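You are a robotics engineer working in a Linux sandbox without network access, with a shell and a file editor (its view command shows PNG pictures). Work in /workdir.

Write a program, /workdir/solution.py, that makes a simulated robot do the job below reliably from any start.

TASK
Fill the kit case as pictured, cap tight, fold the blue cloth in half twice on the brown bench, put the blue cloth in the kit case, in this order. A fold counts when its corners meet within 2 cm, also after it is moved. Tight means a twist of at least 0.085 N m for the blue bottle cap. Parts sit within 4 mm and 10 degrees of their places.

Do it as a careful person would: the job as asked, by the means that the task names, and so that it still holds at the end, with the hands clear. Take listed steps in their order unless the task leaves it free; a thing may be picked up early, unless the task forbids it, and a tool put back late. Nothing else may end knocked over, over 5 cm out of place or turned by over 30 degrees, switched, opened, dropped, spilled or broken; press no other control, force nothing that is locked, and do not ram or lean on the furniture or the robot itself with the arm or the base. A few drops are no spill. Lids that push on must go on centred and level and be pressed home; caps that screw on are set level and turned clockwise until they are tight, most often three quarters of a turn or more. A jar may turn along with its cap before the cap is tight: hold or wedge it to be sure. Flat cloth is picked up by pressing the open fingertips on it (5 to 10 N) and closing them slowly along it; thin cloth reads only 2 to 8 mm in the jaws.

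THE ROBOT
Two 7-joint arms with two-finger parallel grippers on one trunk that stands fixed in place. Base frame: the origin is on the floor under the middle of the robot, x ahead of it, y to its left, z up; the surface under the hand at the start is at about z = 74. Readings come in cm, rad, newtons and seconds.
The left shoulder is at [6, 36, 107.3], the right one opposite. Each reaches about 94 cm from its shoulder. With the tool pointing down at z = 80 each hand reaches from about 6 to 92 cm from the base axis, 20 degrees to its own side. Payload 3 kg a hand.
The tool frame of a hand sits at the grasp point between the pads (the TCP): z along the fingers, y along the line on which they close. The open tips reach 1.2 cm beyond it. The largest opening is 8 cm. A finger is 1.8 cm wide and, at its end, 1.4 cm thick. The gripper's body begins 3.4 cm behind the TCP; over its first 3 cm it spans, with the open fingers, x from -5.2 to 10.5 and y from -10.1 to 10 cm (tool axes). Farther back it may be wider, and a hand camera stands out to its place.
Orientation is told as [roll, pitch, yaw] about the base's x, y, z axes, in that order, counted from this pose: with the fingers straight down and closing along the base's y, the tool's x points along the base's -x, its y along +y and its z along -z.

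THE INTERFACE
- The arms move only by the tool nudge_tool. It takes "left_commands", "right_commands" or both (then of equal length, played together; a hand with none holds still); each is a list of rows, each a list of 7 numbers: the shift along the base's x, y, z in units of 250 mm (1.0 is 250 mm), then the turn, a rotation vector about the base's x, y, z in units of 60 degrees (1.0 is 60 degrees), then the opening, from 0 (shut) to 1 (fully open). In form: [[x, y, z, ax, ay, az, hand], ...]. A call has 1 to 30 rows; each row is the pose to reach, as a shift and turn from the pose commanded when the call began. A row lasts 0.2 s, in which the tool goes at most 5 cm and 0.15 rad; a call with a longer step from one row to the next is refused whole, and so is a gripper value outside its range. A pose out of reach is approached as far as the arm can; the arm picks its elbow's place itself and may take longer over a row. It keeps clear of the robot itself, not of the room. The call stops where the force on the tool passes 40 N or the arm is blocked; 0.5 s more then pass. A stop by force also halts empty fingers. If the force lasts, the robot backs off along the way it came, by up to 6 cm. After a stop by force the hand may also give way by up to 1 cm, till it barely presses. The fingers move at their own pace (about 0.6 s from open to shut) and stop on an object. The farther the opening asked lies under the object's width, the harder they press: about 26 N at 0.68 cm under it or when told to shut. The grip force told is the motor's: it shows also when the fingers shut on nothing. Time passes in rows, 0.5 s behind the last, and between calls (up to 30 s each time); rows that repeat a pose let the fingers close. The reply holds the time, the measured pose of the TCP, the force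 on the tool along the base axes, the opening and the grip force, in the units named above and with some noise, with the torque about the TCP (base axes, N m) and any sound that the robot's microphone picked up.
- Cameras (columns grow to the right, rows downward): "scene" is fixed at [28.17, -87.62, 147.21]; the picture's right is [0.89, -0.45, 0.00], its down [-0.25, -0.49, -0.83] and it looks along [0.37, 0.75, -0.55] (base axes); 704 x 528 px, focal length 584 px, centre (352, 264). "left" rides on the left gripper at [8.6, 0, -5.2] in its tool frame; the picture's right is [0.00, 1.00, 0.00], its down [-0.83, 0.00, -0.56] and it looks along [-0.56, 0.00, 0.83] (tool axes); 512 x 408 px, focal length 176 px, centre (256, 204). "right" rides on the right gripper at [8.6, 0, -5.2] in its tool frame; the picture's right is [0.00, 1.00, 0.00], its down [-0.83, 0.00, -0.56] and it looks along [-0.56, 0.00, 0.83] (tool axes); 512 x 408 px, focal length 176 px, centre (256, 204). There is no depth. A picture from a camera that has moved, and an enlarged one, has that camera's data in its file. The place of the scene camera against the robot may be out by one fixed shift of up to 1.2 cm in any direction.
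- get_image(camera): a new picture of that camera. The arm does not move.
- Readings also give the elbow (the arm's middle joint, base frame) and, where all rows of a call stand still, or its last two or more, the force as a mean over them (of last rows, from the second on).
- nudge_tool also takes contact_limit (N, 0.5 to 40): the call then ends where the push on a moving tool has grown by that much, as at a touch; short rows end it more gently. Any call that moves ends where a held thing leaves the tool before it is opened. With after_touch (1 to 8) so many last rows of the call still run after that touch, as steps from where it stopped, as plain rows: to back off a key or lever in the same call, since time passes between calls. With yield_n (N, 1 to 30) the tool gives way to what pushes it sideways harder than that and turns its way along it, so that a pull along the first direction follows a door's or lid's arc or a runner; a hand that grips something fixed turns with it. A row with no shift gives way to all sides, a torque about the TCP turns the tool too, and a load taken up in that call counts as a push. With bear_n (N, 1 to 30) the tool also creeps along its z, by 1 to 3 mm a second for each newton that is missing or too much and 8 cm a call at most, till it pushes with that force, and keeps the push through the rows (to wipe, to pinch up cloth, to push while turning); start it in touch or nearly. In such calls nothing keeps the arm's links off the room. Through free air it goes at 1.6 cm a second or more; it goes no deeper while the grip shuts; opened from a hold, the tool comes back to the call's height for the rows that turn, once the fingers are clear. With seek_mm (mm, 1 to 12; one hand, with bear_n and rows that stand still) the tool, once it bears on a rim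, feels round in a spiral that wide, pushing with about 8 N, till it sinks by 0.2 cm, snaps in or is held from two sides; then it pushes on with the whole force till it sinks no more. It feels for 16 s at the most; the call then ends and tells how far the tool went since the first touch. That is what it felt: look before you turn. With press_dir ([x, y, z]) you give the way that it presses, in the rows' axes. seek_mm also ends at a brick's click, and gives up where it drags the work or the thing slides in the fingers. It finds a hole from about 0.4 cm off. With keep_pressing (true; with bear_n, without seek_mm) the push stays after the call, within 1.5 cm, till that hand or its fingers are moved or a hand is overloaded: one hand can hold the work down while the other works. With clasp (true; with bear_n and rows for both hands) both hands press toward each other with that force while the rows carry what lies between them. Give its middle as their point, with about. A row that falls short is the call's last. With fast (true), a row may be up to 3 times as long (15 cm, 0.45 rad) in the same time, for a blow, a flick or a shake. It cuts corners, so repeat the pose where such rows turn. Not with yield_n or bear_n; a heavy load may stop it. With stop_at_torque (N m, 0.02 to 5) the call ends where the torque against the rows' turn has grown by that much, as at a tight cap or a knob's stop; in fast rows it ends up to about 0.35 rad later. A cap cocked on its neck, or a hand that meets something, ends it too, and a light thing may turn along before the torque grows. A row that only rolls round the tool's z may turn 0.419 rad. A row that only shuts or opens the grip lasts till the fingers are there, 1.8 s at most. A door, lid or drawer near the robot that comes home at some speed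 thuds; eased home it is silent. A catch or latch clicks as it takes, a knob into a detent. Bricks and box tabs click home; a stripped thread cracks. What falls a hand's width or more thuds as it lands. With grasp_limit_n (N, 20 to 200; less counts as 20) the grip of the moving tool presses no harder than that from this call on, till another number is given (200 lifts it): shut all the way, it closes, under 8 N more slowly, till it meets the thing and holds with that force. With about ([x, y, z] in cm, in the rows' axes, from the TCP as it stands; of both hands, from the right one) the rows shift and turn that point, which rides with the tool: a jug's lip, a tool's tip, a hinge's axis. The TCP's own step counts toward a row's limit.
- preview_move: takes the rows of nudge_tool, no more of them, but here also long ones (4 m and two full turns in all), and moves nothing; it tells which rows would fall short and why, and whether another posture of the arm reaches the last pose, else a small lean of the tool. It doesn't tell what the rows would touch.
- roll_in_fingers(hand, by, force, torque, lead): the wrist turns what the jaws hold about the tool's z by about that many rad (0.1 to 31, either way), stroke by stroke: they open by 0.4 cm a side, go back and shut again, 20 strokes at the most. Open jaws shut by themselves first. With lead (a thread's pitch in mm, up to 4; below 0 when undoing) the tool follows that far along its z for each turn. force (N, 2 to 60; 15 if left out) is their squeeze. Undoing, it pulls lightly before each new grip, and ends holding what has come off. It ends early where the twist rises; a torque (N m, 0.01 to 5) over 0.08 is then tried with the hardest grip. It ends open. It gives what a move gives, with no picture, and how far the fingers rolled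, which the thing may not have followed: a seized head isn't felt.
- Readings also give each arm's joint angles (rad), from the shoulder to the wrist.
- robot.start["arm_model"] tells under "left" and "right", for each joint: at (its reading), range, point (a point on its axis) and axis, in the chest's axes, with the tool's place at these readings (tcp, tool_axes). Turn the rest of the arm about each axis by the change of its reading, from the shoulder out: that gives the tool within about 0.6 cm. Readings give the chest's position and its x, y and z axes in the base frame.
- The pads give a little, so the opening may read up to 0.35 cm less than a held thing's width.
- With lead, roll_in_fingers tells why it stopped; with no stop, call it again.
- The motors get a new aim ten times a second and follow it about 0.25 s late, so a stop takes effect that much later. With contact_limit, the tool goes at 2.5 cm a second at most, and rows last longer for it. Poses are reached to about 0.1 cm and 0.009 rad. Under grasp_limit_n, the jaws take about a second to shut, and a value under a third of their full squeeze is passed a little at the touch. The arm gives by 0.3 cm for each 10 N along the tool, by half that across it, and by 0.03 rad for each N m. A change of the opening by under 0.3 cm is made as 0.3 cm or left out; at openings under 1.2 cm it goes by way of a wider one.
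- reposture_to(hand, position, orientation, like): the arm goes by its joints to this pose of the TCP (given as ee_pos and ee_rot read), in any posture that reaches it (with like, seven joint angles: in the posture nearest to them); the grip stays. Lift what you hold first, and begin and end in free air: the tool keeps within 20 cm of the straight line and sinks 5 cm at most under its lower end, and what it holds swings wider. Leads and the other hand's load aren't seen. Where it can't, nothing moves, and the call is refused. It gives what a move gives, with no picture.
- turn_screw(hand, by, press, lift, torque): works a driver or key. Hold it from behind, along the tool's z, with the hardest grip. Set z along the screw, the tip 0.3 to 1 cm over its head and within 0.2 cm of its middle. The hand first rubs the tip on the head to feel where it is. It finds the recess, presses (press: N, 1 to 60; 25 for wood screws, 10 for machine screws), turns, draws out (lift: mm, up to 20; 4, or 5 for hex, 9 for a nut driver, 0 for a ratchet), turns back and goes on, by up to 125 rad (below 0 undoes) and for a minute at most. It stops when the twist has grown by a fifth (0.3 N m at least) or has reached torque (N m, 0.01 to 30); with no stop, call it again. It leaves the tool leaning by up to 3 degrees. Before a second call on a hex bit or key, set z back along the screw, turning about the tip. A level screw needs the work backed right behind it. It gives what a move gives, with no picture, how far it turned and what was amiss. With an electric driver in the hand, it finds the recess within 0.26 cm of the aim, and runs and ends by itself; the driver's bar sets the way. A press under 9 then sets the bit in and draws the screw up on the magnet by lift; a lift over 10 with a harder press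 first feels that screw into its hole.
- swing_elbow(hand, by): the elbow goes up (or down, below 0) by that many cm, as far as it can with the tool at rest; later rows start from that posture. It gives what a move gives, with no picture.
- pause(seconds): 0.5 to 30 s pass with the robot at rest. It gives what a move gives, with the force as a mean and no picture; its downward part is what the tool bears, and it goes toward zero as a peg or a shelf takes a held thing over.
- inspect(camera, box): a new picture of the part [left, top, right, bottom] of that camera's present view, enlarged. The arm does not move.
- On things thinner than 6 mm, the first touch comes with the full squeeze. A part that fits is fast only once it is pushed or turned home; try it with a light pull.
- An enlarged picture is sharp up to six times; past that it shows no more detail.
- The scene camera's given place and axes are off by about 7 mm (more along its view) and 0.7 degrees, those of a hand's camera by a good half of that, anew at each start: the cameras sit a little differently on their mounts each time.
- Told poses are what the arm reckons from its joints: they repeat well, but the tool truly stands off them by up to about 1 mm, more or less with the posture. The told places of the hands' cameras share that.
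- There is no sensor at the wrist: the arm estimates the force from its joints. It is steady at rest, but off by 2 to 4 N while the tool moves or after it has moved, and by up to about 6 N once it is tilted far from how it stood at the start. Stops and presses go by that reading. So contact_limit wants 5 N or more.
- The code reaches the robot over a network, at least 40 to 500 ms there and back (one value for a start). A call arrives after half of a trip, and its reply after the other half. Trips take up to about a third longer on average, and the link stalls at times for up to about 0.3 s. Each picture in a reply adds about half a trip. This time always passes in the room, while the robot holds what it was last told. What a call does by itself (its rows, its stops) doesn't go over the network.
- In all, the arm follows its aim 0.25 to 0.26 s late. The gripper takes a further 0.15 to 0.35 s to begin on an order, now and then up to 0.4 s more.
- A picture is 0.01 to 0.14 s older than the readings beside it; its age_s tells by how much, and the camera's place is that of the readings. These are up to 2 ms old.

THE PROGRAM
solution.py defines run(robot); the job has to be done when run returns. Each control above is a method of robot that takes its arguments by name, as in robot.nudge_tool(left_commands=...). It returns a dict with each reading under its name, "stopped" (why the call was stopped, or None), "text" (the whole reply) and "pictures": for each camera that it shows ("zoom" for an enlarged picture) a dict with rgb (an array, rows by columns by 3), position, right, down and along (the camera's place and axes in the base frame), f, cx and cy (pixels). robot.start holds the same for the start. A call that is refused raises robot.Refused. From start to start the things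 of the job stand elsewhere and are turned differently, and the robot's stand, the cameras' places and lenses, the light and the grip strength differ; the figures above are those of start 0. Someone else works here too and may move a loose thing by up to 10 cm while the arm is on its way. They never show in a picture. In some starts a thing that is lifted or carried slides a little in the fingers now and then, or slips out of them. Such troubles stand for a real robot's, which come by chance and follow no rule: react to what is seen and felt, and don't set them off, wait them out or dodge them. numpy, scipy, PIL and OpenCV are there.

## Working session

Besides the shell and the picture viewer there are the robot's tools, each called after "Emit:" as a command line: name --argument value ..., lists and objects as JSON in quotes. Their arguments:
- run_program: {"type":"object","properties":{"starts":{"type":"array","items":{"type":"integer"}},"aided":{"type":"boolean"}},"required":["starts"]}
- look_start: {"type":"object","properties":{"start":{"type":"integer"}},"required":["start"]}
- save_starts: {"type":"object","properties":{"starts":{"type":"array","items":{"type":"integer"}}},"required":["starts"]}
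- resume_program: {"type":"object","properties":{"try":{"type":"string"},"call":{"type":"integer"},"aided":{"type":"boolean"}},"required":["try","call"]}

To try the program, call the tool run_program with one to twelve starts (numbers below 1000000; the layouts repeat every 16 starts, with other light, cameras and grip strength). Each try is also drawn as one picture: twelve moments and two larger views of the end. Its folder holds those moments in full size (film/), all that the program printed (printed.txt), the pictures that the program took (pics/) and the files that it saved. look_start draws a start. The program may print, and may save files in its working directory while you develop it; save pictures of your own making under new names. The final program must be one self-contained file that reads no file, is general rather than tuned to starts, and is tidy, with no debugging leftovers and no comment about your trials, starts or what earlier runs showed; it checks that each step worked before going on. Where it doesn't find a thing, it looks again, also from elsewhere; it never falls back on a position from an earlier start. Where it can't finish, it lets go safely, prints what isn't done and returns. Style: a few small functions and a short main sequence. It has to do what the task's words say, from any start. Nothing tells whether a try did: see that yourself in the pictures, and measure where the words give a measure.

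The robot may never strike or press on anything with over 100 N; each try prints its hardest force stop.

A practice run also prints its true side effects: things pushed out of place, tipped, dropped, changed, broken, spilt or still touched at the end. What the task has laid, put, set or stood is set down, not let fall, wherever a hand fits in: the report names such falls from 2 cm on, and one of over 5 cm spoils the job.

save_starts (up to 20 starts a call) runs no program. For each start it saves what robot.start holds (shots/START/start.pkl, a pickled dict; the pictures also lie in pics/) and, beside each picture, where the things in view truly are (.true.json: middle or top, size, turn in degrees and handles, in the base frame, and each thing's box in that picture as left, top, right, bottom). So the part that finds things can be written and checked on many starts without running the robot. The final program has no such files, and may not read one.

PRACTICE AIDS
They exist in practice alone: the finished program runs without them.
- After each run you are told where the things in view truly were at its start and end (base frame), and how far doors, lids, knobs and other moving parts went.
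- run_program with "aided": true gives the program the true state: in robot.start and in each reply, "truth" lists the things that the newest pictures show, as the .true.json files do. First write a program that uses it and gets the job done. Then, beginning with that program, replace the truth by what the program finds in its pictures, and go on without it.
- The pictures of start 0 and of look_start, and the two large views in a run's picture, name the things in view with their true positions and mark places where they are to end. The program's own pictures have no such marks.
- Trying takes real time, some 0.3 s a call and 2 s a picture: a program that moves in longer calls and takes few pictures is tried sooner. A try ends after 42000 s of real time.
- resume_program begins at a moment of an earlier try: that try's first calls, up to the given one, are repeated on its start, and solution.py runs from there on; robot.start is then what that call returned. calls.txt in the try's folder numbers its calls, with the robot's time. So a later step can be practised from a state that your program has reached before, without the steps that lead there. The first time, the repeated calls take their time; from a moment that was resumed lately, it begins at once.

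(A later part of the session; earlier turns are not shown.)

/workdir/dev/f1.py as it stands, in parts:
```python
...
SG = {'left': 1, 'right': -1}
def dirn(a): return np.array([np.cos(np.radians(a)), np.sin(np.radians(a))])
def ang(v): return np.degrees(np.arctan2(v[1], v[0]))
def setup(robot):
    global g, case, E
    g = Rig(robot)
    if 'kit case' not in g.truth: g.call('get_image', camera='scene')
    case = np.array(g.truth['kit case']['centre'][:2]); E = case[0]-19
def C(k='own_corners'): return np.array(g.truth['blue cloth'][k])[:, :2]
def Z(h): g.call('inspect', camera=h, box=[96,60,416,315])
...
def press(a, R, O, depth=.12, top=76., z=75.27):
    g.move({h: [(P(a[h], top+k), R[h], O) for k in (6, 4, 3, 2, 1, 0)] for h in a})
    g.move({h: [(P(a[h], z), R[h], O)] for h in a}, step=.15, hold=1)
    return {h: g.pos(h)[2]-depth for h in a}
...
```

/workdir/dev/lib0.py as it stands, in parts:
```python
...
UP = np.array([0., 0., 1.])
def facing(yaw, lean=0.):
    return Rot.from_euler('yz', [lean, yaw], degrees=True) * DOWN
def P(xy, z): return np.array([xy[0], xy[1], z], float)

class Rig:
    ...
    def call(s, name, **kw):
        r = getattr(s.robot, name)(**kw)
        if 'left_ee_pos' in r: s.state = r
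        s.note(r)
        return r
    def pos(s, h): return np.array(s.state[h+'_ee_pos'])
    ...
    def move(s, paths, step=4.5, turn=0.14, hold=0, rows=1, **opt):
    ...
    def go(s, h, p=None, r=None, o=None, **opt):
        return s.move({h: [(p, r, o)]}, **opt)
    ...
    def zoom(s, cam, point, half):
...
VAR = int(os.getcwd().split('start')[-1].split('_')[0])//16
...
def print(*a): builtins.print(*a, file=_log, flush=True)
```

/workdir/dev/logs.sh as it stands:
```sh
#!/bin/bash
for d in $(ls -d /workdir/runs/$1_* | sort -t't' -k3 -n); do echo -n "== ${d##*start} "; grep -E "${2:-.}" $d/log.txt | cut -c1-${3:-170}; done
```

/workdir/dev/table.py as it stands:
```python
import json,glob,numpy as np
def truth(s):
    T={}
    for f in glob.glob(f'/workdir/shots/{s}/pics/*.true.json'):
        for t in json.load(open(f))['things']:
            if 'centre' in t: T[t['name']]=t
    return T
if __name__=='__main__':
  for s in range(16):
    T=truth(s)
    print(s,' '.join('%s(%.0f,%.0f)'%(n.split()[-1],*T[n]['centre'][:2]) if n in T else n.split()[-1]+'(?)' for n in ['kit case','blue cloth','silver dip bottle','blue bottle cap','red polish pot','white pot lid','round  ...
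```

View /workdir/tmp/a.png

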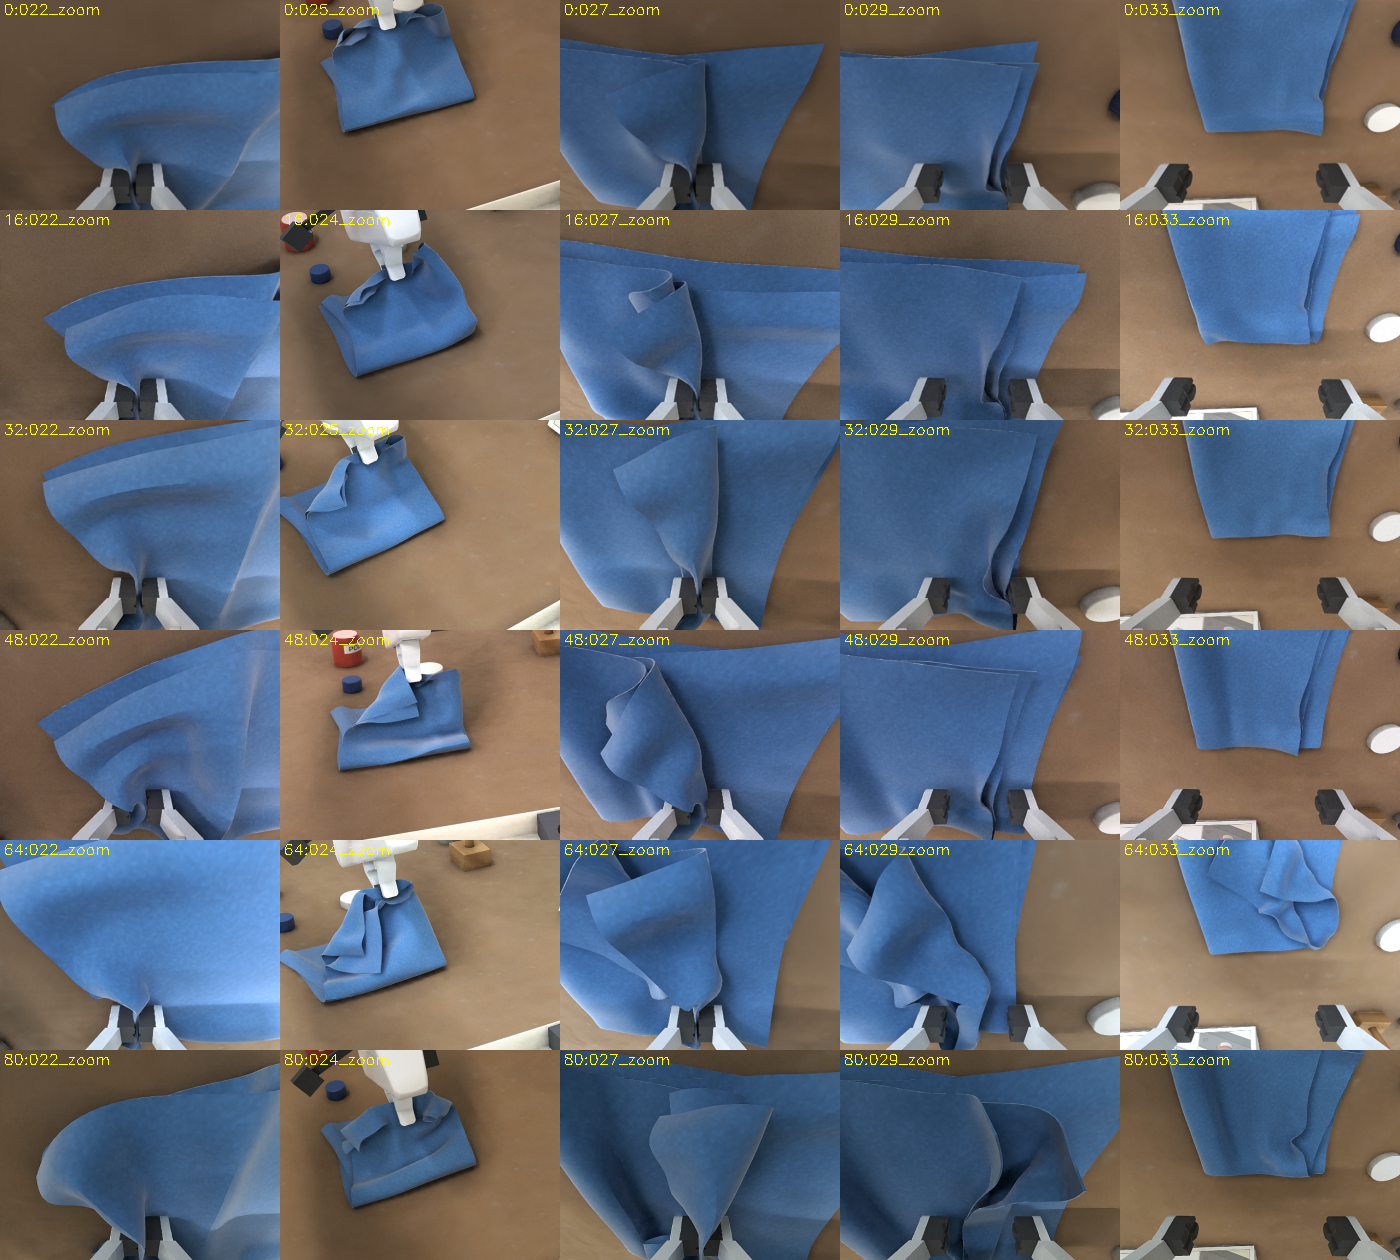

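```bash
cd /workdir/dev; cat > f6.py <<'EOF'
def unit(v): return v/np.linalg.norm(v)
def S2(tag):
    t = g.truth['blue cloth']; c = np.array(t['own_corners'])[[3, 0, 1, 2]]; d = c[1:]-c[0]
    print(tag, 'x', *['%4.1f' % v for v in d[:, 0]], ' y', *['%4.1f' % v for v in d[:, 1]], ' z', *['%3.1f' % v for v in d[:, 2]], 'top %.1f' % (t['top_z']-74), t['lies_open'], 'SP %.1f' % max(np.linalg.norm(p-q) for p in c for q in c))
def pitch(d, f): return Rot.from_rotvec(np.cross(UP, P(d, 0))*np.radians(f))
def pinch(e, d, R, O, tilt, depth=.12, gap=.4, z=75.25):
    a = {h: e[h]+(O/2-gap)*d for h in e}
    z = press(a, {h: pitch(d, -tilt)*R[h] for h in e}, O, depth, z=z)
    g.move({h: [(P(a[h]+d*O/2*k/10, z[h]), None, O*(1-k/10)) for k in range(11)] for h in e}, hold=3)
    if g.state['stopped']: g.move({h: [(None, None, 0)] for h in e}, hold=3)
    print('  shut', *[g.state[h+'_width'] for h in e])
    return {h: a[h]+d*O/2 for h in e}
def tip(xy, z, R, o=0): return (P(xy, 74+z)-1.25*R.apply([0, 0, 1]), R, o)
def arc(M, d, r, R, pts):
    g.move({h: [tip(M[h]-d*r*np.cos(np.radians(t)), .4+r*np.sin(np.radians(t)), pitch(d, f)*R[h]) for t, f in pts] for h in M}, step=1.5)
def release(d, R):
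    p = {h: g.aim[h][0] for h in R}
    g.move({h: [(p[h]+P(d*2, .2), R[h], 4)] for h in R}, rows=4, hold=2)
    g.move({h: [(P(p[h][:2]+d*k, z), None, 4) for k, z in ((4, 76.4), (4, 79), (-2, 86))] for h in R}, step=1.2)
def fold1s(O=4.5, s=3.5, more=0, xc=8, yc=32):
    nl, nr, fr, fl = C(); v = unit(nl-nr); u = np.array([v[1], -v[0]])
    R = {h: facing(ang(u)-90*SG[h]) for h in SG}
    e = {'left': nl-s*v, 'right': nr+s*v}
    g.move({h: [(P(e[h], 95), R[h], O)] for h in e})
    a = pinch(e, u, R, O, 1.); half = np.linalg.norm(a['left']-a['right'])/2; r = 15.15-(O-.4)
    m = np.array([E+xc, case[1]+yc])
    g.move({h: [tip(a[h], 3, R[h]), tip(m+SG[h]*half*Y+X, 5, facing(-90*SG[h])), tip(m+SG[h]*half*Y-2*X, r-.5, facing(-90*SG[h]))] for h in a}, step=1.5)
    g.call('get_image', camera='left'); c = C(); v = unit(c[3]-c[2]); u = np.array([v[1], -v[0]])
    print('  far', c[3].round(1), c[2].round(1))
    R = {h: facing(ang(u)-90*SG[h]) for h in SG}
    M = {h: (c[2]+c[3])/2+SG[h]*half*v-(15.15-more)*u for h in SG}
    arc(M, u, r-.5, R, ((90, 0), (110, 10), (130, 25), (150, 25), (165, 20), (177, 10)))
    release(u, R); Z('left'); c = C()
    print('f1err', (c[0]-c[3]).round(1), (c[1]-c[2]).round(1), np.array(g.truth['blue cloth']['own_corners'])[:2, 2], g.truth['blue cloth']['top_z'])
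def flip(s=8, O=5, more=0):
    h = 'right'
    c = C(); v = unit(c[3]-c[2]); u = np.array([v[1], -v[0]]); R = {h: facing(ang(u))}
    e = c[2]-s*u+v*min(0, (c[1]-c[2])@v/2); M = {h: (c[2]+c[3])/2-s*u}
    g.move({'left': [(P((E+15, 55), 100), facing(-45), 8)], h: [(P(e, 88), R[h], O)]})
    pinch({h: e}, v, R, O, 2.5, .15); r = 15.15-(O-.4)
    arc(M, v, r-.5, R, ((15, 0), (30, 0), (50, 0), (70, 0), (90, 0)))
    arc({h: M[h]+more*v}, v, r-.5, R, ((110, 10), (130, 25), (150, 25), (165, 20), (176, 10)))
    release(v, R); g.go(h, P(M[h]+7*v+4*u, 86), None, 8); Z(h); S2('fold2')
def carry2(kind, *par):
    h = 'right'
    k = C('corners'); mid = k.mean(0); w = unit(C().mean(0)-mid); y = ang(w)-45; u, v = dirn(y), dirn(y+90); t = C().mean(0)
    if kind in ('corner', 'vertex', 'M'):
        d = {'corner': -w, 'vertex': w, 'M': dirn(y-45)}[kind]; t = t if kind == 'corner' else k[np.argmin(k@d)]
        R = facing((ang(d)+90) % 180-90); a, b = t+d*(par[0]-3.5), t+d*par[0]
        z = press({h: a}, {h: R}, 8, .05, top=76., z=75.15)[h]
        g.move({h: [(P(a, z), None, 8), (P(b, z), None, 8)]+[(P(b, z), None, 8*(1-k/14)) for k in range(1, 15)]}, step=.5, hold=3)
    else:
        O, s = par
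        d, e = {'end': (-v, u*(t@u-s)+v*(k@v).max()), 'crease': (v, u*(t@u-s)+v*(k@v).min())}[kind]
        R = facing(y); b = pinch({h: e}, d, {h: R}, O, 18/O, .15)[h]
    Z(h); S2('  grip')
    end = b+case-(4.5, 0)-mid; L = 2*(mid-b)@d+4
    g.move({h: [tip(b, 3, R), tip(b+d*4, L+5, R), tip(end+d*6, L+5, R)]}, step=1.5); g.zoom('scene', g.pos(h)-8*UP, 18)
    g.move({h: [tip(end+d*6, L-1, R), tip(end+d*2, 5, R), tip(end, 1, R)]}, step=1.2)
    g.move({h: [tip(end-d*(1 if len(par) > 1 else 0), 1, R, 4)]}, rows=4, hold=2)
    g.move({h: [tip(end-d, 6, R, 4), (P(case-(1, 0), 88), facing(0), 8)]}, step=1.5); Z(h); S2('case ')
EOF
cat > e11.py <<'EOF'
def run(robot):
    setup(robot)
    print('variant', VARS[VAR])
    fold1s(*VARS[VAR][0]); flip(); carry2(*VARS[VAR][1])
VARS = [(f, c) for f in ((4.5, 3.5), (5, 6)) for c in (('corner', 3), ('vertex', 3), ('M', 3), ('end', 5, 7), ('end', 6.5, 5), ('crease', 8, 7.5))]
EOF
cat lib0.py f1.py f6.py e11.py > ../solution.py
```

```text
(no output)
```

Emit:
run_program --starts '[0,16,32,48,64,80,96,112,128,144,160,176]' --aided true

```text
start 0: the program ran to its end; ended at 82 s after 31 calls; force stops 0; side effects: none; picture: runs/026_start0/film.png
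truly, at the start (base frame, cm): silver dip bottle middle [71.6, 45.4, 77.6], turned 162.0 degrees; red polish pot middle [42.6, 40.7, 76.1], turned 57.0 degrees; round brush middle [70.7, 36.8, 79.2], turned 89.0 degrees; blue bottle cap middle [42.3, 31.1, 74.8], turned 29.0 degrees; white pot lid middle [52.6, 33.1, 74.5], turned 79.0 degrees; blue cloth middle [51.8, 6.5, 74.0], its own corners [[35.5, 21.6, 74.1], [36.8, -8.7, 74.1], [67.1, -8.0, 74.1], [65.9, 22.2, 74.1]], 100% lying open; brown bench top [64.0, 8.0, 74.0], turned -90.0 degrees; kit case top [46.0, -22.0, 74.4], turned -90.0 degrees; brush block middle [70.7, 36.8, 75.2], turned -91.0 degrees; kit case middle [49.0, -22.0, 75.5], turned -90.0 degrees
truly, at the end (base frame, cm): blue bottle cap middle [42.3, 31.1, 74.8], turned 29.0 degrees; white pot lid middle [52.6, 33.1, 74.5], turned 79.0 degrees; blue cloth middle [44.8, -16.5, 75.5], its own corners [[54.4, -9.8, 74.9], [50.6, -14.6, 74.8], [51.4, -16.2, 75.6], [52.8, -9.7, 74.4]], 28% lying open; brown bench top [64.0, 8.0, 74.0], turned -90.0 degrees; kit case top [46.0, -22.0, 74.4], turned -90.0 degrees; kit case middle [49.0, -22.0, 75.5], turned -90.0 degrees; care kit leaflet middle [84.4, -3.9, 87.3], turned -85.0 degrees

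start 16: the program ran to its end; ended at 75 s after 32 calls; force stops 2, the hardest at 57 N; side effects: none; picture: runs/026_start16/film.png
truly, at the start (base frame, cm): silver dip bottle middle [71.6, 45.4, 77.6], turned 162.0 degrees; red polish pot middle [42.6, 40.7, 76.1], turned 57.0 degrees; round brush middle [70.7, 36.8, 79.2], turned 89.0 degrees; blue bottle cap middle [42.3, 31.1, 74.8], turned 29.0 degrees; white pot lid middle [52.6, 33.1, 74.5], turned 79.0 degrees; blue cloth middle [51.8, 6.5, 74.0], its own corners [[35.5, 21.6, 74.1], [36.8, -8.7, 74.1], [67.1, -8.0, 74.1], [65.9, 22.2, 74.1]], 100% lying open; brown bench top [64.0, 8.0, 74.0], turned -90.0 degrees; kit case top [46.0, -22.0, 74.4], turned -90.0 degrees; care kit leaflet middle [84.4, -3.9, 87.3], turned -85.0 degrees; kit case middle [49.0, -22.0, 75.5], turned -90.0 degrees; brush block middle [70.7, 36.8, 75.2], turned -91.0 degrees
truly, at the end (base frame, cm): silver dip bottle middle [71.6, 45.4, 77.6], turned 162.0 degrees; red polish pot middle [42.6, 40.7, 76.1], turned 57.0 degrees; blue bottle cap middle [42.3, 31.1, 74.8], turned 29.0 degrees; white pot lid middle [52.6, 33.1, 74.5], turned 79.0 degrees; blue cloth middle [51.1, 17.4, 74.4], its own corners [[59.1, 24.4, 74.1], [57.6, 25.0, 74.5], [57.1, 24.3, 75.3], [57.5, 25.2, 74.1]], 26% lying open; brown bench top [64.0, 8.0, 74.0], turned -90.0 degrees; kit case top [45.9, -22.0, 74.4], turned -90.0 degrees; kit case middle [48.9, -22.0, 75.5], turned -90.0 degrees; care kit leaflet middle [84.4, -3.9, 87.3], turned -85.0 degrees

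start 32: the program ran to its end; ended at 90 s after 31 calls; force stops 0; side effects: none; picture: runs/026_start32/film.png
truly, at the start (base frame, cm): silver dip bottle middle [71.6, 45.4, 77.6], turned 162.0 degrees; red polish pot middle [42.6, 40.7, 76.1], turned 57.0 degrees; round brush middle [70.7, 36.8, 79.2], turned 89.0 degrees; blue bottle cap middle [42.3, 31.1, 74.8], turned 29.0 degrees; white pot lid middle [52.6, 33.1, 74.5], turned 79.0 degrees; blue cloth middle [51.8, 6.5, 74.0], its own corners [[35.5, 21.6, 74.1], [36.8, -8.7, 74.1], [67.1, -8.0, 74.1], [65.9, 22.2, 74.1]], 100% lying open; brown bench top [64.0, 8.0, 74.0], turned -90.0 degrees; kit case top [46.0, -22.0, 74.4], turned -90.0 degrees; brush block middle [70.7, 36.8, 75.2], turned -91.0 degrees; kit case middle [49.0, -22.0, 75.5], turned -90.0 degrees
truly, at the end (base frame, cm): silver dip bottle middle [71.6, 45.4, 77.6], turned 162.0 degrees; round brush middle [70.7, 36.8, 79.2], turned 89.0 degrees; blue bottle cap middle [42.3, 31.1, 74.8], turned 29.0 degrees; white pot lid middle [52.6, 33.1, 74.5], turned 79.0 degrees; blue cloth middle [43.8, -20.6, 75.8], its own corners [[46.8, -14.9, 74.5], [48.1, -15.3, 74.5], [51.0, -17.1, 74.7], [45.3, -14.0, 74.5]], 20% lying open; brown bench top [64.0, 8.0, 74.0], turned -90.0 degrees; kit case top [46.0, -22.0, 74.4], turned -90.0 degrees; kit case middle [49.0, -22.0, 75.5], turned -90.0 degrees; brush block middle [70.7, 36.8, 75.2], turned -91.0 degrees; care kit leaflet middle [84.4, -3.9, 87.3], turned -85.0 degrees

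start 48: the program ran to its end; ended at 77 s after 31 calls; force stops 0; side effects: none; picture: runs/026_start48/film.png
truly, at the start (base frame, cm): silver dip bottle middle [71.6, 45.4, 77.6], turned 162.0 degrees; red polish pot middle [42.6, 40.7, 76.1], turned 57.0 degrees; round brush middle [70.7, 36.8, 79.2], turned 89.0 degrees; blue bottle cap middle [42.3, 31.1, 74.8], turned 29.0 degrees; white pot lid middle [52.6, 33.1, 74.5], turned 79.0 degrees; blue cloth middle [51.8, 6.5, 74.0], its own corners [[35.5, 21.6, 74.1], [36.8, -8.7, 74.1], [67.1, -8.0, 74.1], [65.9, 22.2, 74.1]], 100% lying open; brown bench top [64.0, 8.0, 74.0], turned -90.0 degrees; kit case top [46.0, -22.0, 74.4], turned -90.0 degrees; care kit leaflet middle [84.4, -3.9, 87.3], turned -85.0 degrees; brush block middle [70.7, 36.8, 75.2], turned -91.0 degrees; kit case middle [49.0, -22.0, 75.5], turned -90.0 degrees
truly, at the end (base frame, cm): silver dip bottle middle [71.6, 45.4, 77.6], turned 162.0 degrees; red polish pot middle [42.6, 40.7, 76.1], turned 57.0 degrees; round brush middle [70.7, 36.8, 79.2], turned 89.0 degrees; blue bottle cap middle [42.3, 31.1, 74.8], turned 29.0 degrees; white pot lid middle [52.6, 33.1, 74.5], turned 79.0 degrees; blue cloth middle [44.4, -22.1, 75.2], its own corners [[51.9, -15.9, 74.6], [50.4, -15.7, 74.5], [50.5, -16.4, 75.5], [49.7, -15.7, 74.5]], 22% lying open; brown bench top [64.0, 8.0, 74.0], turned -90.0 degrees; kit case top [46.0, -22.0, 74.4], turned -90.0 degrees; kit case middle [49.0, -22.0, 75.5], turned -90.0 degrees; brush block middle [70.7, 36.8, 75.2], turned -91.0 degrees; care kit leaflet middle [84.4, -3.9, 87.3], turned -85.0 degrees

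start 64: the program ran to its end; ended at 69 s after 31 calls; force stops 0; side effects: none; picture: runs/026_start64/film.png
truly, at the start (base frame, cm): silver dip bottle middle [71.6, 45.4, 77.6], turned 162.0 degrees; red polish pot middle [42.6, 40.7, 76.1], turned 57.0 degrees; round brush middle [70.7, 36.8, 79.2], turned 89.0 degrees; blue bottle cap middle [42.3, 31.1, 74.8], turned 29.0 degrees; white pot lid middle [52.6, 33.1, 74.5], turned 79.0 degrees; blue cloth middle [51.8, 6.5, 74.0], its own corners [[35.5, 21.6, 74.1], [36.8, -8.7, 74.1], [67.1, -8.0, 74.1], [65.9, 22.2, 74.1]], 100% lying open; brown bench top [64.0, 8.0, 74.0], turned -90.0 degrees; kit case top [46.0, -22.0, 74.4], turned -90.0 degrees; kit case middle [49.0, -22.0, 75.5], turned -90.0 degrees; care kit leaflet middle [84.4, -3.9, 87.3], turned -85.0 degrees; brush block middle [70.7, 36.8, 75.2], turned -91.0 degrees
truly, at the end (base frame, cm): red polish pot middle [42.6, 40.7, 76.1], turned 57.0 degrees; blue bottle cap middle [42.3, 31.1, 74.8], turned 29.0 degrees; white pot lid middle [52.6, 33.1, 74.5], turned 79.0 degrees; blue cloth middle [44.5, -23.1, 75.3], its own corners [[52.6, -18.4, 74.5], [51.2, -16.8, 74.5], [50.5, -16.8, 75.0], [50.4, -18.0, 74.5]], 23% lying open; brown bench top [64.0, 8.0, 74.0], turned -90.0 degrees; kit case top [46.0, -22.0, 74.4], turned -90.0 degrees; kit case middle [49.0, -22.0, 75.5], turned -90.0 degrees; care kit leaflet middle [84.4, -3.9, 87.3], turned -85.0 degrees

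start 80: the program ran to its end; ended at 77 s after 31 calls; force stops 0; side effects: none; picture: runs/026_start80/film.png
truly, at the start (base frame, cm): silver dip bottle middle [71.6, 45.4, 77.6], turned 162.0 degrees; red polish pot middle [42.6, 40.7, 76.1], turned 57.0 degrees; round brush middle [70.7, 36.8, 79.2], turned 89.0 degrees; blue bottle cap middle [42.3, 31.1, 74.8], turned 29.0 degrees; white pot lid middle [52.6, 33.1, 74.5], turned 79.0 degrees; blue cloth middle [51.8, 6.5, 74.0], its own corners [[35.5, 21.6, 74.1], [36.8, -8.7, 74.1], [67.1, -8.0, 74.1], [65.9, 22.2, 74.1]], 100% lying open; brown bench top [64.0, 8.0, 74.0], turned -90.0 degrees; kit case top [46.0, -22.0, 74.4], turned -90.0 degrees; brush block middle [70.7, 36.8, 75.2], turned -91.0 degrees; care kit leaflet middle [84.4, -3.9, 87.3], turned -85.0 degrees; kit case middle [49.0, -22.0, 75.5], turned -90.0 degrees
truly, at the end (base frame, cm): silver dip bottle middle [71.6, 45.4, 77.6], turned 162.0 degrees; round brush middle [70.7, 36.8, 79.2], turned 89.0 degrees; blue bottle cap middle [42.3, 31.1, 74.8], turned 29.0 degrees; white pot lid middle [52.6, 33.1, 74.5], turned 79.0 degrees; blue cloth middle [43.9, -19.3, 75.1], its own corners [[52.0, -12.1, 74.5], [50.7, -11.7, 74.8], [48.7, -13.9, 76.8], [50.0, -11.6, 74.5]], 24% lying open; brown bench top [64.0, 8.0, 74.0], turned -90.0 degrees; kit case top [46.0, -22.0, 74.4], turned -90.0 degrees; kit case middle [49.0, -22.0, 75.5], turned -90.0 degrees; brush block middle [70.7, 36.8, 75.2], turned -91.0 degrees; care kit leaflet middle [84.4, -3.9, 87.3], turned -85.0 degrees

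start 96: the program ran to its end; ended at 94 s after 31 calls; force stops 0; side effects: none; picture: runs/026_start96/film.png
truly, at the start (base frame, cm): silver dip bottle middle [71.6, 45.4, 77.6], turned 162.0 degrees; red polish pot middle [42.6, 40.7, 76.1], turned 57.0 degrees; round brush middle [70.7, 36.9, 79.2], turned 89.0 degrees; blue bottle cap middle [42.3, 31.1, 74.8], turned 29.0 degrees; white pot lid middle [52.5, 33.1, 74.5], turned 79.0 degrees; blue cloth middle [51.8, 6.5, 74.0], its own corners [[35.5, 21.6, 74.1], [36.8, -8.7, 74.1], [67.1, -8.0, 74.1], [65.9, 22.3, 74.1]], 100% lying open; brown bench top [64.0, 8.0, 74.0], turned -90.0 degrees; kit case top [46.0, -22.0, 74.4], turned -90.0 degrees; kit case middle [49.0, -22.0, 75.5], turned -90.0 degrees; brush block middle [70.7, 36.9, 75.2], turned -91.0 degrees; care kit leaflet middle [84.4, -3.9, 87.3], turned -85.0 degrees
truly, at the end (base frame, cm): silver dip bottle middle [71.6, 45.4, 77.6], turned 162.0 degrees; red polish pot middle [42.6, 40.7, 76.1], turned 57.0 degrees; round brush middle [70.7, 36.9, 79.2], turned 89.0 degrees; blue bottle cap middle [42.3, 31.1, 74.8], turned 29.0 degrees; white pot lid middle [52.5, 33.1, 74.5], turned 79.0 degrees; blue cloth middle [46.1, -22.4, 75.8], its own corners [[50.1, -14.9, 74.5], [50.7, -15.5, 76.1], [51.0, -15.7, 76.8], [49.3, -15.6, 74.9]], 21% lying open; brown bench top [64.0, 8.0, 74.0], turned -90.0 degrees; kit case top [46.0, -22.0, 74.4], turned -90.0 degrees; kit case middle [49.0, -22.0, 75.5], turned -90.0 degrees; brush block middle [70.7, 36.9, 75.2], turned -91.0 degrees; care kit leaflet middle [84.4, -3.9, 87.3], turned -85.0 degrees

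start 112: the program ran to its end; ended at 85 s after 31 calls; force stops 0; side effects: none; picture: runs/026_start112/film.png
truly, at the start (base frame, cm): silver dip bottle middle [71.6, 45.4, 77.6], turned 162.0 degrees; red polish pot middle [42.6, 40.7, 76.1], turned 57.0 degrees; round brush middle [70.7, 36.8, 79.2], turned 89.0 degrees; blue bottle cap middle [42.3, 31.1, 74.8], turned 29.0 degrees; white pot lid middle [52.6, 33.1, 74.5], turned 79.0 degrees; blue cloth middle [51.8, 6.5, 74.0], its own corners [[35.5, 21.6, 74.1], [36.8, -8.7, 74.1], [67.1, -8.0, 74.1], [65.9, 22.2, 74.1]], 100% lying open; brown bench top [64.0, 8.0, 74.0], turned -90.0 degrees; kit case top [46.0, -22.0, 74.4], turned -90.0 degrees; kit case middle [49.0, -22.0, 75.5], turned -90.0 degrees; brush block middle [70.7, 36.8, 75.2], turned -91.0 degrees
truly, at the end (base frame, cm): red polish pot middle [42.6, 40.7, 76.1], turned 57.0 degrees; round brush middle [70.7, 36.8, 79.2], turned 89.0 degrees; blue bottle cap middle [42.3, 31.1, 74.8], turned 29.0 degrees; white pot lid middle [52.6, 33.1, 74.5], turned 79.0 degrees; blue cloth middle [42.2, -22.1, 75.9], its own corners [[51.4, -17.3, 74.5], [49.4, -17.3, 74.6], [49.8, -17.1, 74.7], [44.6, -19.7, 74.5]], 21% lying open; brown bench top [64.0, 8.0, 74.0], turned -90.0 degrees; kit case top [45.9, -22.0, 74.4], turned -90.0 degrees; kit case middle [48.9, -22.0, 75.5], turned -90.0 degrees; brush block middle [70.7, 36.8, 75.2], turned -91.0 degrees; care kit leaflet middle [84.4, -3.9, 87.3], turned -85.0 degrees

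start 128: the program ran to its end; ended at 93 s after 31 calls; force stops 0; side effects: none; picture: runs/026_start128/film.png
truly, at the start (base frame, cm): silver dip bottle middle [71.6, 45.4, 77.6], turned 162.0 degrees; red polish pot middle [42.6, 40.7, 76.1], turned 57.0 degrees; round brush middle [70.7, 36.9, 79.2], turned 89.0 degrees; blue bottle cap middle [42.3, 31.1, 74.8], turned 29.0 degrees; white pot lid middle [52.5, 33.1, 74.5], turned 79.0 degrees; blue cloth middle [51.8, 6.5, 74.0], its own corners [[35.5, 21.6, 74.1], [36.8, -8.7, 74.1], [67.1, -8.0, 74.1], [65.9, 22.3, 74.1]], 100% lying open; brown bench top [64.0, 8.0, 74.0], turned -90.0 degrees; kit case top [46.0, -22.0, 74.4], turned -90.0 degrees; care kit leaflet middle [84.4, -3.9, 87.3], turned -85.0 degrees; kit case middle [49.0, -22.0, 75.5], turned -90.0 degrees
truly, at the end (base frame, cm): silver dip bottle middle [71.6, 45.4, 77.6], turned 162.0 degrees; red polish pot middle [42.6, 40.7, 76.1], turned 57.0 degrees; round brush middle [70.7, 36.9, 79.2], turned 89.0 degrees; blue bottle cap middle [42.3, 31.1, 74.8], turned 29.0 degrees; white pot lid middle [52.5, 33.1, 74.5], turned 79.0 degrees; blue cloth middle [43.5, -21.5, 75.8], its own corners [[45.8, -15.3, 74.5], [46.5, -15.8, 74.5], [49.7, -15.8, 74.5], [43.6, -17.3, 74.4]], 21% lying open; brown bench top [64.0, 8.0, 74.0], turned -90.0 degrees; kit case top [46.0, -22.0, 74.4], turned -90.0 degrees; kit case middle [49.0, -22.0, 75.5], turned -90.0 degrees; brush block middle [70.7, 36.9, 75.2], turned -91.0 degrees; care kit leaflet middle [84.4, -3.9, 87.3], turned -85.0 degrees

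start 144: the program ran to its end; ended at 70 s after 31 calls; force stops 0; side effects: none; picture: runs/026_start144/film.png
truly, at the start (base frame, cm): silver dip bottle middle [71.6, 45.4, 77.6], turned 162.0 degrees; red polish pot middle [42.6, 40.7, 76.1], turned 57.0 degrees; round brush middle [70.7, 36.8, 79.2], turned 89.0 degrees; blue bottle cap middle [42.3, 31.1, 74.8], turned 29.0 degrees; white pot lid middle [52.6, 33.1, 74.5], turned 79.0 degrees; blue cloth middle [51.8, 6.5, 74.0], its own corners [[35.5, 21.6, 74.1], [36.8, -8.7, 74.1], [67.1, -8.0, 74.1], [65.9, 22.2, 74.1]], 100% lying open; brown bench top [64.0, 8.0, 74.0], turned -90.0 degrees; kit case top [46.0, -22.0, 74.4], turned -90.0 degrees; care kit leaflet middle [84.4, -3.9, 87.3], turned -85.0 degrees; kit case middle [49.0, -22.0, 75.5], turned -90.0 degrees; brush block middle [70.7, 36.8, 75.2], turned -91.0 degrees
truly, at the end (base frame, cm): silver dip bottle middle [71.6, 45.4, 77.6], turned 162.0 degrees; red polish pot middle [42.6, 40.7, 76.1], turned 57.0 degrees; round brush middle [70.7, 36.8, 79.2], turned 89.0 degrees; blue bottle cap middle [42.3, 31.1, 74.8], turned 29.0 degrees; white pot lid middle [52.6, 33.1, 74.5], turned 79.0 degrees; blue cloth middle [44.6, -23.2, 75.5], its own corners [[48.7, -16.6, 74.6], [50.7, -16.5, 74.8], [50.6, -16.6, 75.3], [47.9, -16.0, 74.5]], 21% lying open; brown bench top [64.0, 8.0, 74.0], turned -90.0 degrees; kit case top [46.0, -22.0, 74.4], turned -90.0 degrees; kit case middle [49.0, -22.0, 75.5], turned -90.0 degrees; brush block middle [70.7, 36.8, 75.2], turned -91.0 degrees; care kit leaflet middle [84.4, -3.9, 87.3], turned -85.0 degrees

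start 160: the program ran to its end; ended at 75 s after 31 calls; force stops 0; side effects: none; picture: runs/026_start160/film.png
truly, at the start (base frame, cm): silver dip bottle middle [71.6, 45.4, 77.6], turned 162.0 degrees; red polish pot middle [42.6, 40.7, 76.1], turned 57.0 degrees; round brush middle [70.7, 36.8, 79.2], turned 89.0 degrees; blue bottle cap middle [42.3, 31.1, 74.8], turned 29.0 degrees; white pot lid middle [52.6, 33.1, 74.5], turned 79.0 degrees; blue cloth middle [51.8, 6.5, 74.0], its own corners [[35.5, 21.6, 74.1], [36.8, -8.7, 74.1], [67.1, -8.0, 74.1], [65.9, 22.2, 74.1]], 100% lying open; brown bench top [64.0, 8.0, 74.0], turned -90.0 degrees; kit case top [46.0, -22.0, 74.4], turned -90.0 degrees; brush block middle [70.7, 36.8, 75.2], turned -91.0 degrees; kit case middle [49.0, -22.0, 75.5], turned -90.0 degrees; care kit leaflet middle [84.4, -3.9, 87.3], turned -85.0 degrees
truly, at the end (base frame, cm): silver dip bottle middle [71.6, 45.4, 77.6], turned 162.0 degrees; red polish pot middle [42.6, 40.7, 76.1], turned 57.0 degrees; round brush middle [70.7, 36.8, 79.2], turned 89.0 degrees; blue bottle cap middle [42.3, 31.1, 74.8], turned 29.0 degrees; white pot lid middle [52.6, 33.1, 74.5], turned 79.0 degrees; blue cloth middle [44.1, -23.6, 75.3], its own corners [[52.7, -18.1, 74.5], [50.2, -18.1, 76.0], [50.3, -18.3, 76.2], [50.1, -17.4, 74.5]], 22% lying open; brown bench top [64.0, 8.0, 74.0], turned -90.0 degrees; kit case top [46.0, -22.0, 74.4], turned -90.0 degrees; kit case middle [49.0, -22.0, 75.5], turned -90.0 degrees; brush block middle [70.7, 36.8, 75.2], turned -91.0 degrees; care kit leaflet middle [84.4, -3.9, 87.3], turned -85.0 degrees

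start 176: the program ran to its end; ended at 78 s after 32 calls; force stops 1, the hardest at 56 N; side effects: none; picture: runs/026_start176/film.png
truly, at the start (base frame, cm): silver dip bottle middle [71.6, 45.4, 77.6], turned 162.0 degrees; red polish pot middle [42.6, 40.7, 76.1], turned 57.0 degrees; round brush middle [70.7, 36.8, 79.2], turned 89.0 degrees; blue bottle cap middle [42.3, 31.1, 74.8], turned 29.0 degrees; white pot lid middle [52.6, 33.1, 74.5], turned 79.0 degrees; blue cloth middle [51.8, 6.5, 74.0], its own corners [[35.5, 21.6, 74.1], [36.8, -8.7, 74.1], [67.1, -8.0, 74.1], [65.9, 22.2, 74.1]], 100% lying open; brown bench top [64.0, 8.0, 74.0], turned -90.0 degrees; kit case top [46.0, -22.0, 74.4], turned -90.0 degrees; kit case middle [49.0, -22.0, 75.5], turned -90.0 degrees; care kit leaflet middle [84.4, -3.9, 87.3], turned -85.0 degrees; brush block middle [70.7, 36.8, 75.2], turned -91.0 degrees
truly, at the end (base frame, cm): silver dip bottle middle [71.6, 45.4, 77.6], turned 162.0 degrees; round brush middle [70.7, 36.8, 79.2], turned 89.0 degrees; blue bottle cap middle [42.3, 31.1, 74.8], turned 29.0 degrees; white pot lid middle [52.6, 33.1, 74.5], turned 79.0 degrees; blue cloth middle [43.8, -19.9, 75.2], its own corners [[52.4, -13.2, 74.5], [50.2, -12.8, 74.7], [50.9, -15.1, 75.5], [50.1, -11.6, 74.5]], 25% lying open; brown bench top [64.0, 8.0, 74.0], turned -90.0 degrees; kit case top [46.0, -22.0, 74.4], turned -90.0 degrees; kit case middle [49.0, -22.0, 75.5], turned -90.0 degrees; brush block middle [70.7, 36.8, 75.2], turned -91.0 degrees; care kit leaflet middle [84.4, -3.9, 87.3], turned -85.0 degrees
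```

```bash
cd /workdir; dev/logs.sh 026 "variant|f1err|fold2|case|STOP|SHORT" 200; python3 - <<'EOF'
import glob,cv2,numpy as np
rows=[]
runs=sorted(glob.glob('runs/026_*'),key=lambda r:int(r.split('start')[-1]))
for r in runs:
    fs=sorted(glob.glob(r+'/pics/*.png')); ims=[]
    for f in [fs[i] for i in (-5,-4,-2,-1)]:
        im=cv2.resize(cv2.imread(f),(180,135),interpolation=cv2.INTER_AREA); cv2.putText(im,r.split('start')[-1],(3,14),0,.45,(0,255,255),1); ims.append(im)
    rows.append(np.hstack(ims))
cv2.imwrite('tmp/a.png',np.hstack([np.vstack(rows[:6]),np.vstack(rows[6:])]))
EOF
```

```text
== 0 variant ((4.5, 3.5), ('corner', 3))
f1err [ 1.6 -1. ] [-0.2  0.5] [75.2 75.6] 75.7
fold2 x  2.0  0.4 -0.5  y -0.9 -0.3 -1.1  z 0.0 0.4 1.4 top 3.0 0.27 SP 2.9
SHORT 0.9 ['right hand out of reach, approached as far as the arm can: row 2 (row 2: the arm is stretched; short by 0.4 cm and 0.0 rad)']
case  x  1.6 -2.2 -1.4  y -0.1 -4.9 -6.5  z 0.5 0.4 1.2 top 4.2 0.28 SP 7.1
== 16 variant ((4.5, 3.5), ('vertex', 3))
STOP 11.1 stopped in row 14 (left hand): FORCE at 57 N (the readings are from after the stop); the commanded pose is now
f1err [ 0.6 -0.8] [-0.3  0.4] [75.4 75.6] 76.0
fold2 x  1.6  0.1 -0.5  y -0.8 -0.1 -0.9  z 0.0 0.4 1.3 top 3.4 0.26 SP 2.5
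STOP 55.1 stopped in row 7 (right hand): FORCE at 40 N (the readings are from after the stop); the commanded pose is now
case  x  1.6  0.1 -0.4  y -0.8 -0.2 -0.9  z 0.0 0.4 1.2 top 3.4 0.26 SP 2.3
== 32 variant ((4.5, 3.5), ('M', 3))
f1err [ 0.7 -0.8] [-0.1  0.4] [75.4 75.5] 76.0
fold2 x  1.6  0.0 -0.3  y -0.9 -0.4 -1.7  z 0.0 0.3 1.3 top 2.8 0.28 SP 2.4
case  x  1.5  2.8  5.7  y -0.9 -1.3 -3.1  z 0.0 0.0 0.2 top 4.3 0.2 SP 6.5
== 48 variant ((4.5, 3.5), ('end', 5, 7))
f1err [ 0.9 -0.9] [-0.6  0.2] [75.5 75.6] 76.0
fold2 x  1.8  0.0 -0.3  y -0.9 -0.4 -1.5  z 0.6 0.4 1.4 top 3.2 0.27 SP 2.3
case  x  2.2  0.7  0.8  y -0.2  0.0 -0.7  z 0.1 0.0 1.0 top 3.9 0.22 SP 2.2
== 64 variant ((4.5, 3.5), ('end', 6.5, 5))
f1err [ 1. -1.] [-0.4  0.4] [75.4 75.6] 75.9
fold2 x  1.8  0.2 -0.3  y -0.9 -0.3 -1.2  z 0.0 0.4 1.5 top 3.0 0.27 SP 2.6
case  x  2.2  0.8  0.1  y -0.4  1.2  1.2  z 0.0 0.0 0.5 top 3.4 0.23 SP 2.7
== 80 variant ((4.5, 3.5), ('crease', 8, 7.5))
f1err [ 0.9 -0.8] [0.3 0.5] [75.4 75.6] 75.8
fold2 x  1.8 -0.2 -2.9  y -0.9 -0.2 -2.3  z 0.4 0.4 2.9 top 3.0 0.26 SP 5.5
case  x  2.0  0.7 -1.3  y -0.5 -0.1 -2.3  z 0.0 0.3 2.3 top 3.6 0.24 SP 4.4
== 96 variant ((5, 6), ('corner', 3))
f1err [ 1.9 -1.7] [0.3 1.1] [74.3 74.9] 76.0
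fold2 x  1.8  0.0 -0.3  y -1.0 -0.7 -1.4  z 0.0 0.4 0.8 top 3.1 0.28 SP 2.3
case  x  0.8  1.4  1.7  y  0.7  0.1 -0.1  z -0.4 1.2 1.9 top 4.4 0.21 SP 2.6
== 112 variant ((5, 6), ('vertex', 3))
f1err [ 1.6 -1.7] [0. 1.] [75.3 74.6] 76.0
fold2 x  1.9 -0.2 -0.2  y -1.2 -0.8 -1.3  z 0.0 0.3 0.8 top 2.9 0.27 SP 2.2
case  x  6.8  4.8  5.2  y  2.4  2.4  2.6  z 0.0 0.1 0.2 top 6.3 0.21 SP 7.2
== 128 variant ((5, 6), ('M', 3))
f1err [ 1.7 -1.7] [0.4 1.2] [74.1 74.7] 75.9
fold2 x  1.8 -0.4 -0.5  y -1.0 -0.6 -1.4  z 0.0 0.4 0.9 top 3.0 0.27 SP 2.5
case  x  2.2  2.9  6.1  y  2.0  1.5  1.5  z 0.1 0.1 0.1 top 4.1 0.21 SP 6.3
== 144 variant ((5, 6), ('end', 5, 7))
f1err [ 1.9 -1.7] [0.4 0.8] [75.1 74.8] 76.0
fold2 x  2.0  0.0 -0.3  y -1.3 -0.4 -1.0  z 0.0 0.2 0.5 top 3.3 0.26 SP 2.4
case  x  0.8  2.8  2.7  y -0.6 -0.5 -0.6  z 0.1 0.3 0.8 top 6.6 0.21 SP 2.9
== 160 variant ((5, 6), ('end', 6.5, 5))
f1err [ 2.2 -1.5] [-0.2  0.1] [74.5 74.6] 75.8
fold2 x  2.2 -0.8 -0.4  y -1.3 -0.7 -1.8  z 0.0 0.2 0.8 top 3.5 0.28 SP 3.1
case  x  2.6  0.1  0.2  y -0.7 -0.7 -0.9  z 0.0 1.5 1.7 top 3.3 0.22 SP 2.9
== 176 variant ((5, 6), ('crease', 8, 7.5))
STOP 9.4 stopped in row 5 (left hand): FORCE at 56 N (the readings are from after the stop); the commanded pose is now 
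f1err [ 2.2 -1.1] [0.1 0.4] [74.6 74.1] 75.8
fold2 x  2.1 -0.2 -0.4  y -1.0 -0.3 -1.0  z 0.0 0.3 1.2 top 3.6 0.28 SP 2.8
case  x  2.3  0.1  0.8  y -1.6 -1.2 -3.5  z 0.0 0.2 1.0 top 4.4 0.25 SP 3.7
```

View /workdir/tmp/a.png

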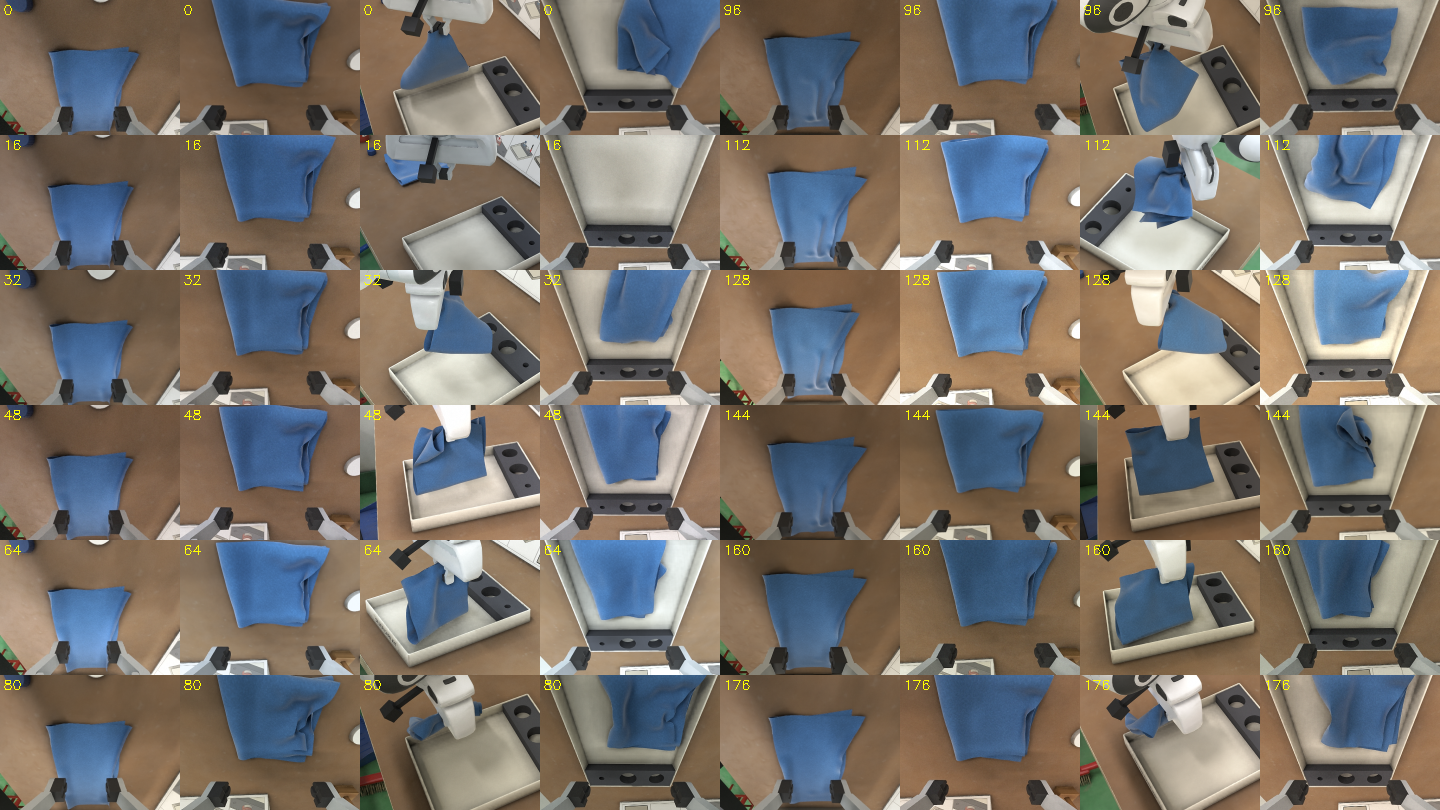

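```bash
cd /workdir/dev; python3 -c "
from table import *
for s in range(16):
    T=truth(s); c=np.array(T['kit case']['centre'][:2])
    print(s,c,' '.join('%s(%.0f,%.0f)'%(n.split()[-1],*(T[n]['centre'][:2]-c)) if n in T else n.split()[-1]+'(?)' for n in ['blue cloth','silver dip bottle','blue bottle cap','red polish pot','white pot lid','round brush']))
"
python3 - <<'EOF'
s=open('f6.py').read()
s=s.replace("def fold1s(O=4.5, s=3.5, more=0, xc=8, yc=32):","def fold1s(O=4.5, s=3.5, more=(-1.6, -.2), wide=.4, xc=5, yc=32):")
s=s.replace("""    M = {h: (c[2]+c[3])/2+SG[h]*half*v-(15.15-more)*u for h in SG}
""","""    M = {h: (c[2]+c[3])/2+SG[h]*(half+wide)*v-(15.15-m)*u for h, m in zip(SG, more)}
""")
s=s.replace("a = pinch(e, u, R, O, 1.);","a = pinch(e, u, R, O, 1., .08, z=75.27);")
s=s.replace("O*(1-k/10)) for k in range(11)] for h in e}, hold=3)","O*(1-k/10)) for k in range(11)]+[(None, None, 0)]*2+[(P(a[h]+d*O/2, z[h]+.2), None, 0)] for h in e}, hold=1)")
s+='''
def pat(floor=0):
    h = 'right'; k = C('corners'); t = C().mean(0); t = t+unit(k.mean(0)-t)*2
    R = facing(0)
    g.move({h: [(P(t, z+floor), R, 1.5) for z in (82, 80, 79, 78, 77, 76.5, 76, 75.7, 75.55)]}, hold=5)
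    g.move({h: [(P(t, 78+floor), R, 1.5), (P(k.mean(0)+4*X, 88), R, 8)]}, step=2); Z(h); S2('  pat')
def carry3(kind, O, s, phi, H):
    h = 'right'
    k = C('corners'); mid = k.mean(0); c = C(); t = c.mean(0)
    y = min((ang(k[i]-k[i-1]) for i in range(4)), key=abs); u, v = dirn(y), dirn(y+90)
    d, e, y0, x = {'end': (-v, u*(t@u-s)+v*(c@v).max(), y, 7.5-s), 'free': (-u, v*(t@v-s)+u*(c@u).max(), y-90, s-7.5)}[kind]
    R = facing(y0); b = pinch({h: e}, d, {h: R}, O, 20/(O+1.4), .12, z=75.3)[h]
    Z(h); S2('  grip')
    L = 15.5-(O-.4); end = case+(x-3, L-8.3); R1 = facing(0)
    g.move({h: [tip(b, 3, R), tip(b+d*4, L+5, R), tip(end-Y*(L+1), L+5, R1)]}, step=1.5); g.zoom('scene', g.pos(h)-8*UP, 18)
    g.move({h: [tip(end-Y*(L+1), L+1.5, R1), tip(end-Y*L*.55, L-2, pitch(Y, phi)*R1), tip(end-Y*1.5, 4.5, pitch(Y, phi)*R1), tip(end, H, pitch(Y, phi)*R1)]}, step=1.2)
    g.move({h: [tip(end+Y*1.5, H+.1+.03*phi, pitch(Y, phi)*R1, 4)]}, rows=4, hold=2)
    g.move({h: [tip(end+Y*2, 6, R1, 4), (P(case-(1, 0), 88), R1, 8)]}, step=1.5); Z(h); S2('case ')
'''
open('f6.py','w').write(s)
EOF
cat > e11.py <<'EOF'
def run(robot):
    setup(robot)
    print('variant', VARS[VAR])
    fold1s(*VARS[VAR][0]); flip(7.5, 5, .5); pat(); carry3(*VARS[VAR][1]); pat(.4)
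VARS = [(f, c) for f in ((4.5, 3.5), (4.5, 2.2)) for c in (('end', 5, 7, 12, 1.5), ('end', 6.5, 7, 12, 1.5), ('free', 5, 7, 12, 1.5), ('free', 6.5, 7, 12, 1.5), ('free', 5, 7, 25, 3.8), ('free', 5, 4.5, 0, 1))]
EOF
cat lib0.py f1.py f6.py e11.py > ../solution.py
```

```text
0 [ 49. -22.] cloth(3,28) bottle(23,67) cap(-7,53) pot(-6,63) lid(4,55) brush(22,59)
1 [ 64. -32.] cloth(-3,31) bottle(-9,62) cap(-12,54) pot(2,54) lid(12,63) brush(8,50)
2 [ 44. -32.] cloth(3,29) bottle(-2,68) cap(1,50) pot(-5,52) lid(7,57) brush(14,62)
3 [ 49. -27.] cloth(8,32) bottle(-9,53) cap(16,68) pot(21,43) lid(-8,66) brush(3,61)
4 [ 49. -27.] cloth(0,29) bottle(-6,65) cap(9,54) pot(3,53) lid(-8,58) brush(10,61)
5 [ 54. -32.] cloth(6,30) bottle(-2,54) cap(14,52) pot(18,61) lid(-4,68) brush(1,60)
6 [ 44. -32.] cloth(-2,31) bottle(-2,49) cap(-10,52) pot(4,58) lid(31,50) brush(22,61)
7 [ 39. -27.] cloth(-3,30) bottle(-1,75) cap(9,48) pot(-5,62) lid(-8,52) brush(20,51)
8 [ 54. -32.] cloth(3,29) bottle(-6,58) cap(-12,49) pot(-1,51) lid(16,67) brush(20,50)
9 [ 54. -32.] cloth(3,28) bottle(-7,56) cap(3,56) pot(-16,57) lid(10,53) brush(18,51)
10 [ 49. -22.] cloth(4,29) bottle(-10,59) cap(-6,76) pot(-0,54) lid(-13,51) brush(2,61)
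11 [ 44. -32.] cloth(3,28) bottle(-2,61) cap(4,65) pot(-10,57) lid(10,60) brush(21,50)
12 [ 49. -37.] cloth(1,30) bottle(16,65) cap(10,70) pot(-0,58) lid(-4,65) brush(22,58)
13 [ 54. -32.] cloth(3,29) bottle(-5,65) cap(-7,53) pot(-0,56) lid(11,67) brush(10,51)
14 [ 39. -32.] cloth(4,33) bottle(24,61) cap(-8,62) pot(20,69) lid(1,57) brush(12,59)
15 [ 39. -32.] cloth(3,30) bottle(19,67) cap(-6,49) pot(2,65) lid(-13,53) brush(19,52)
```

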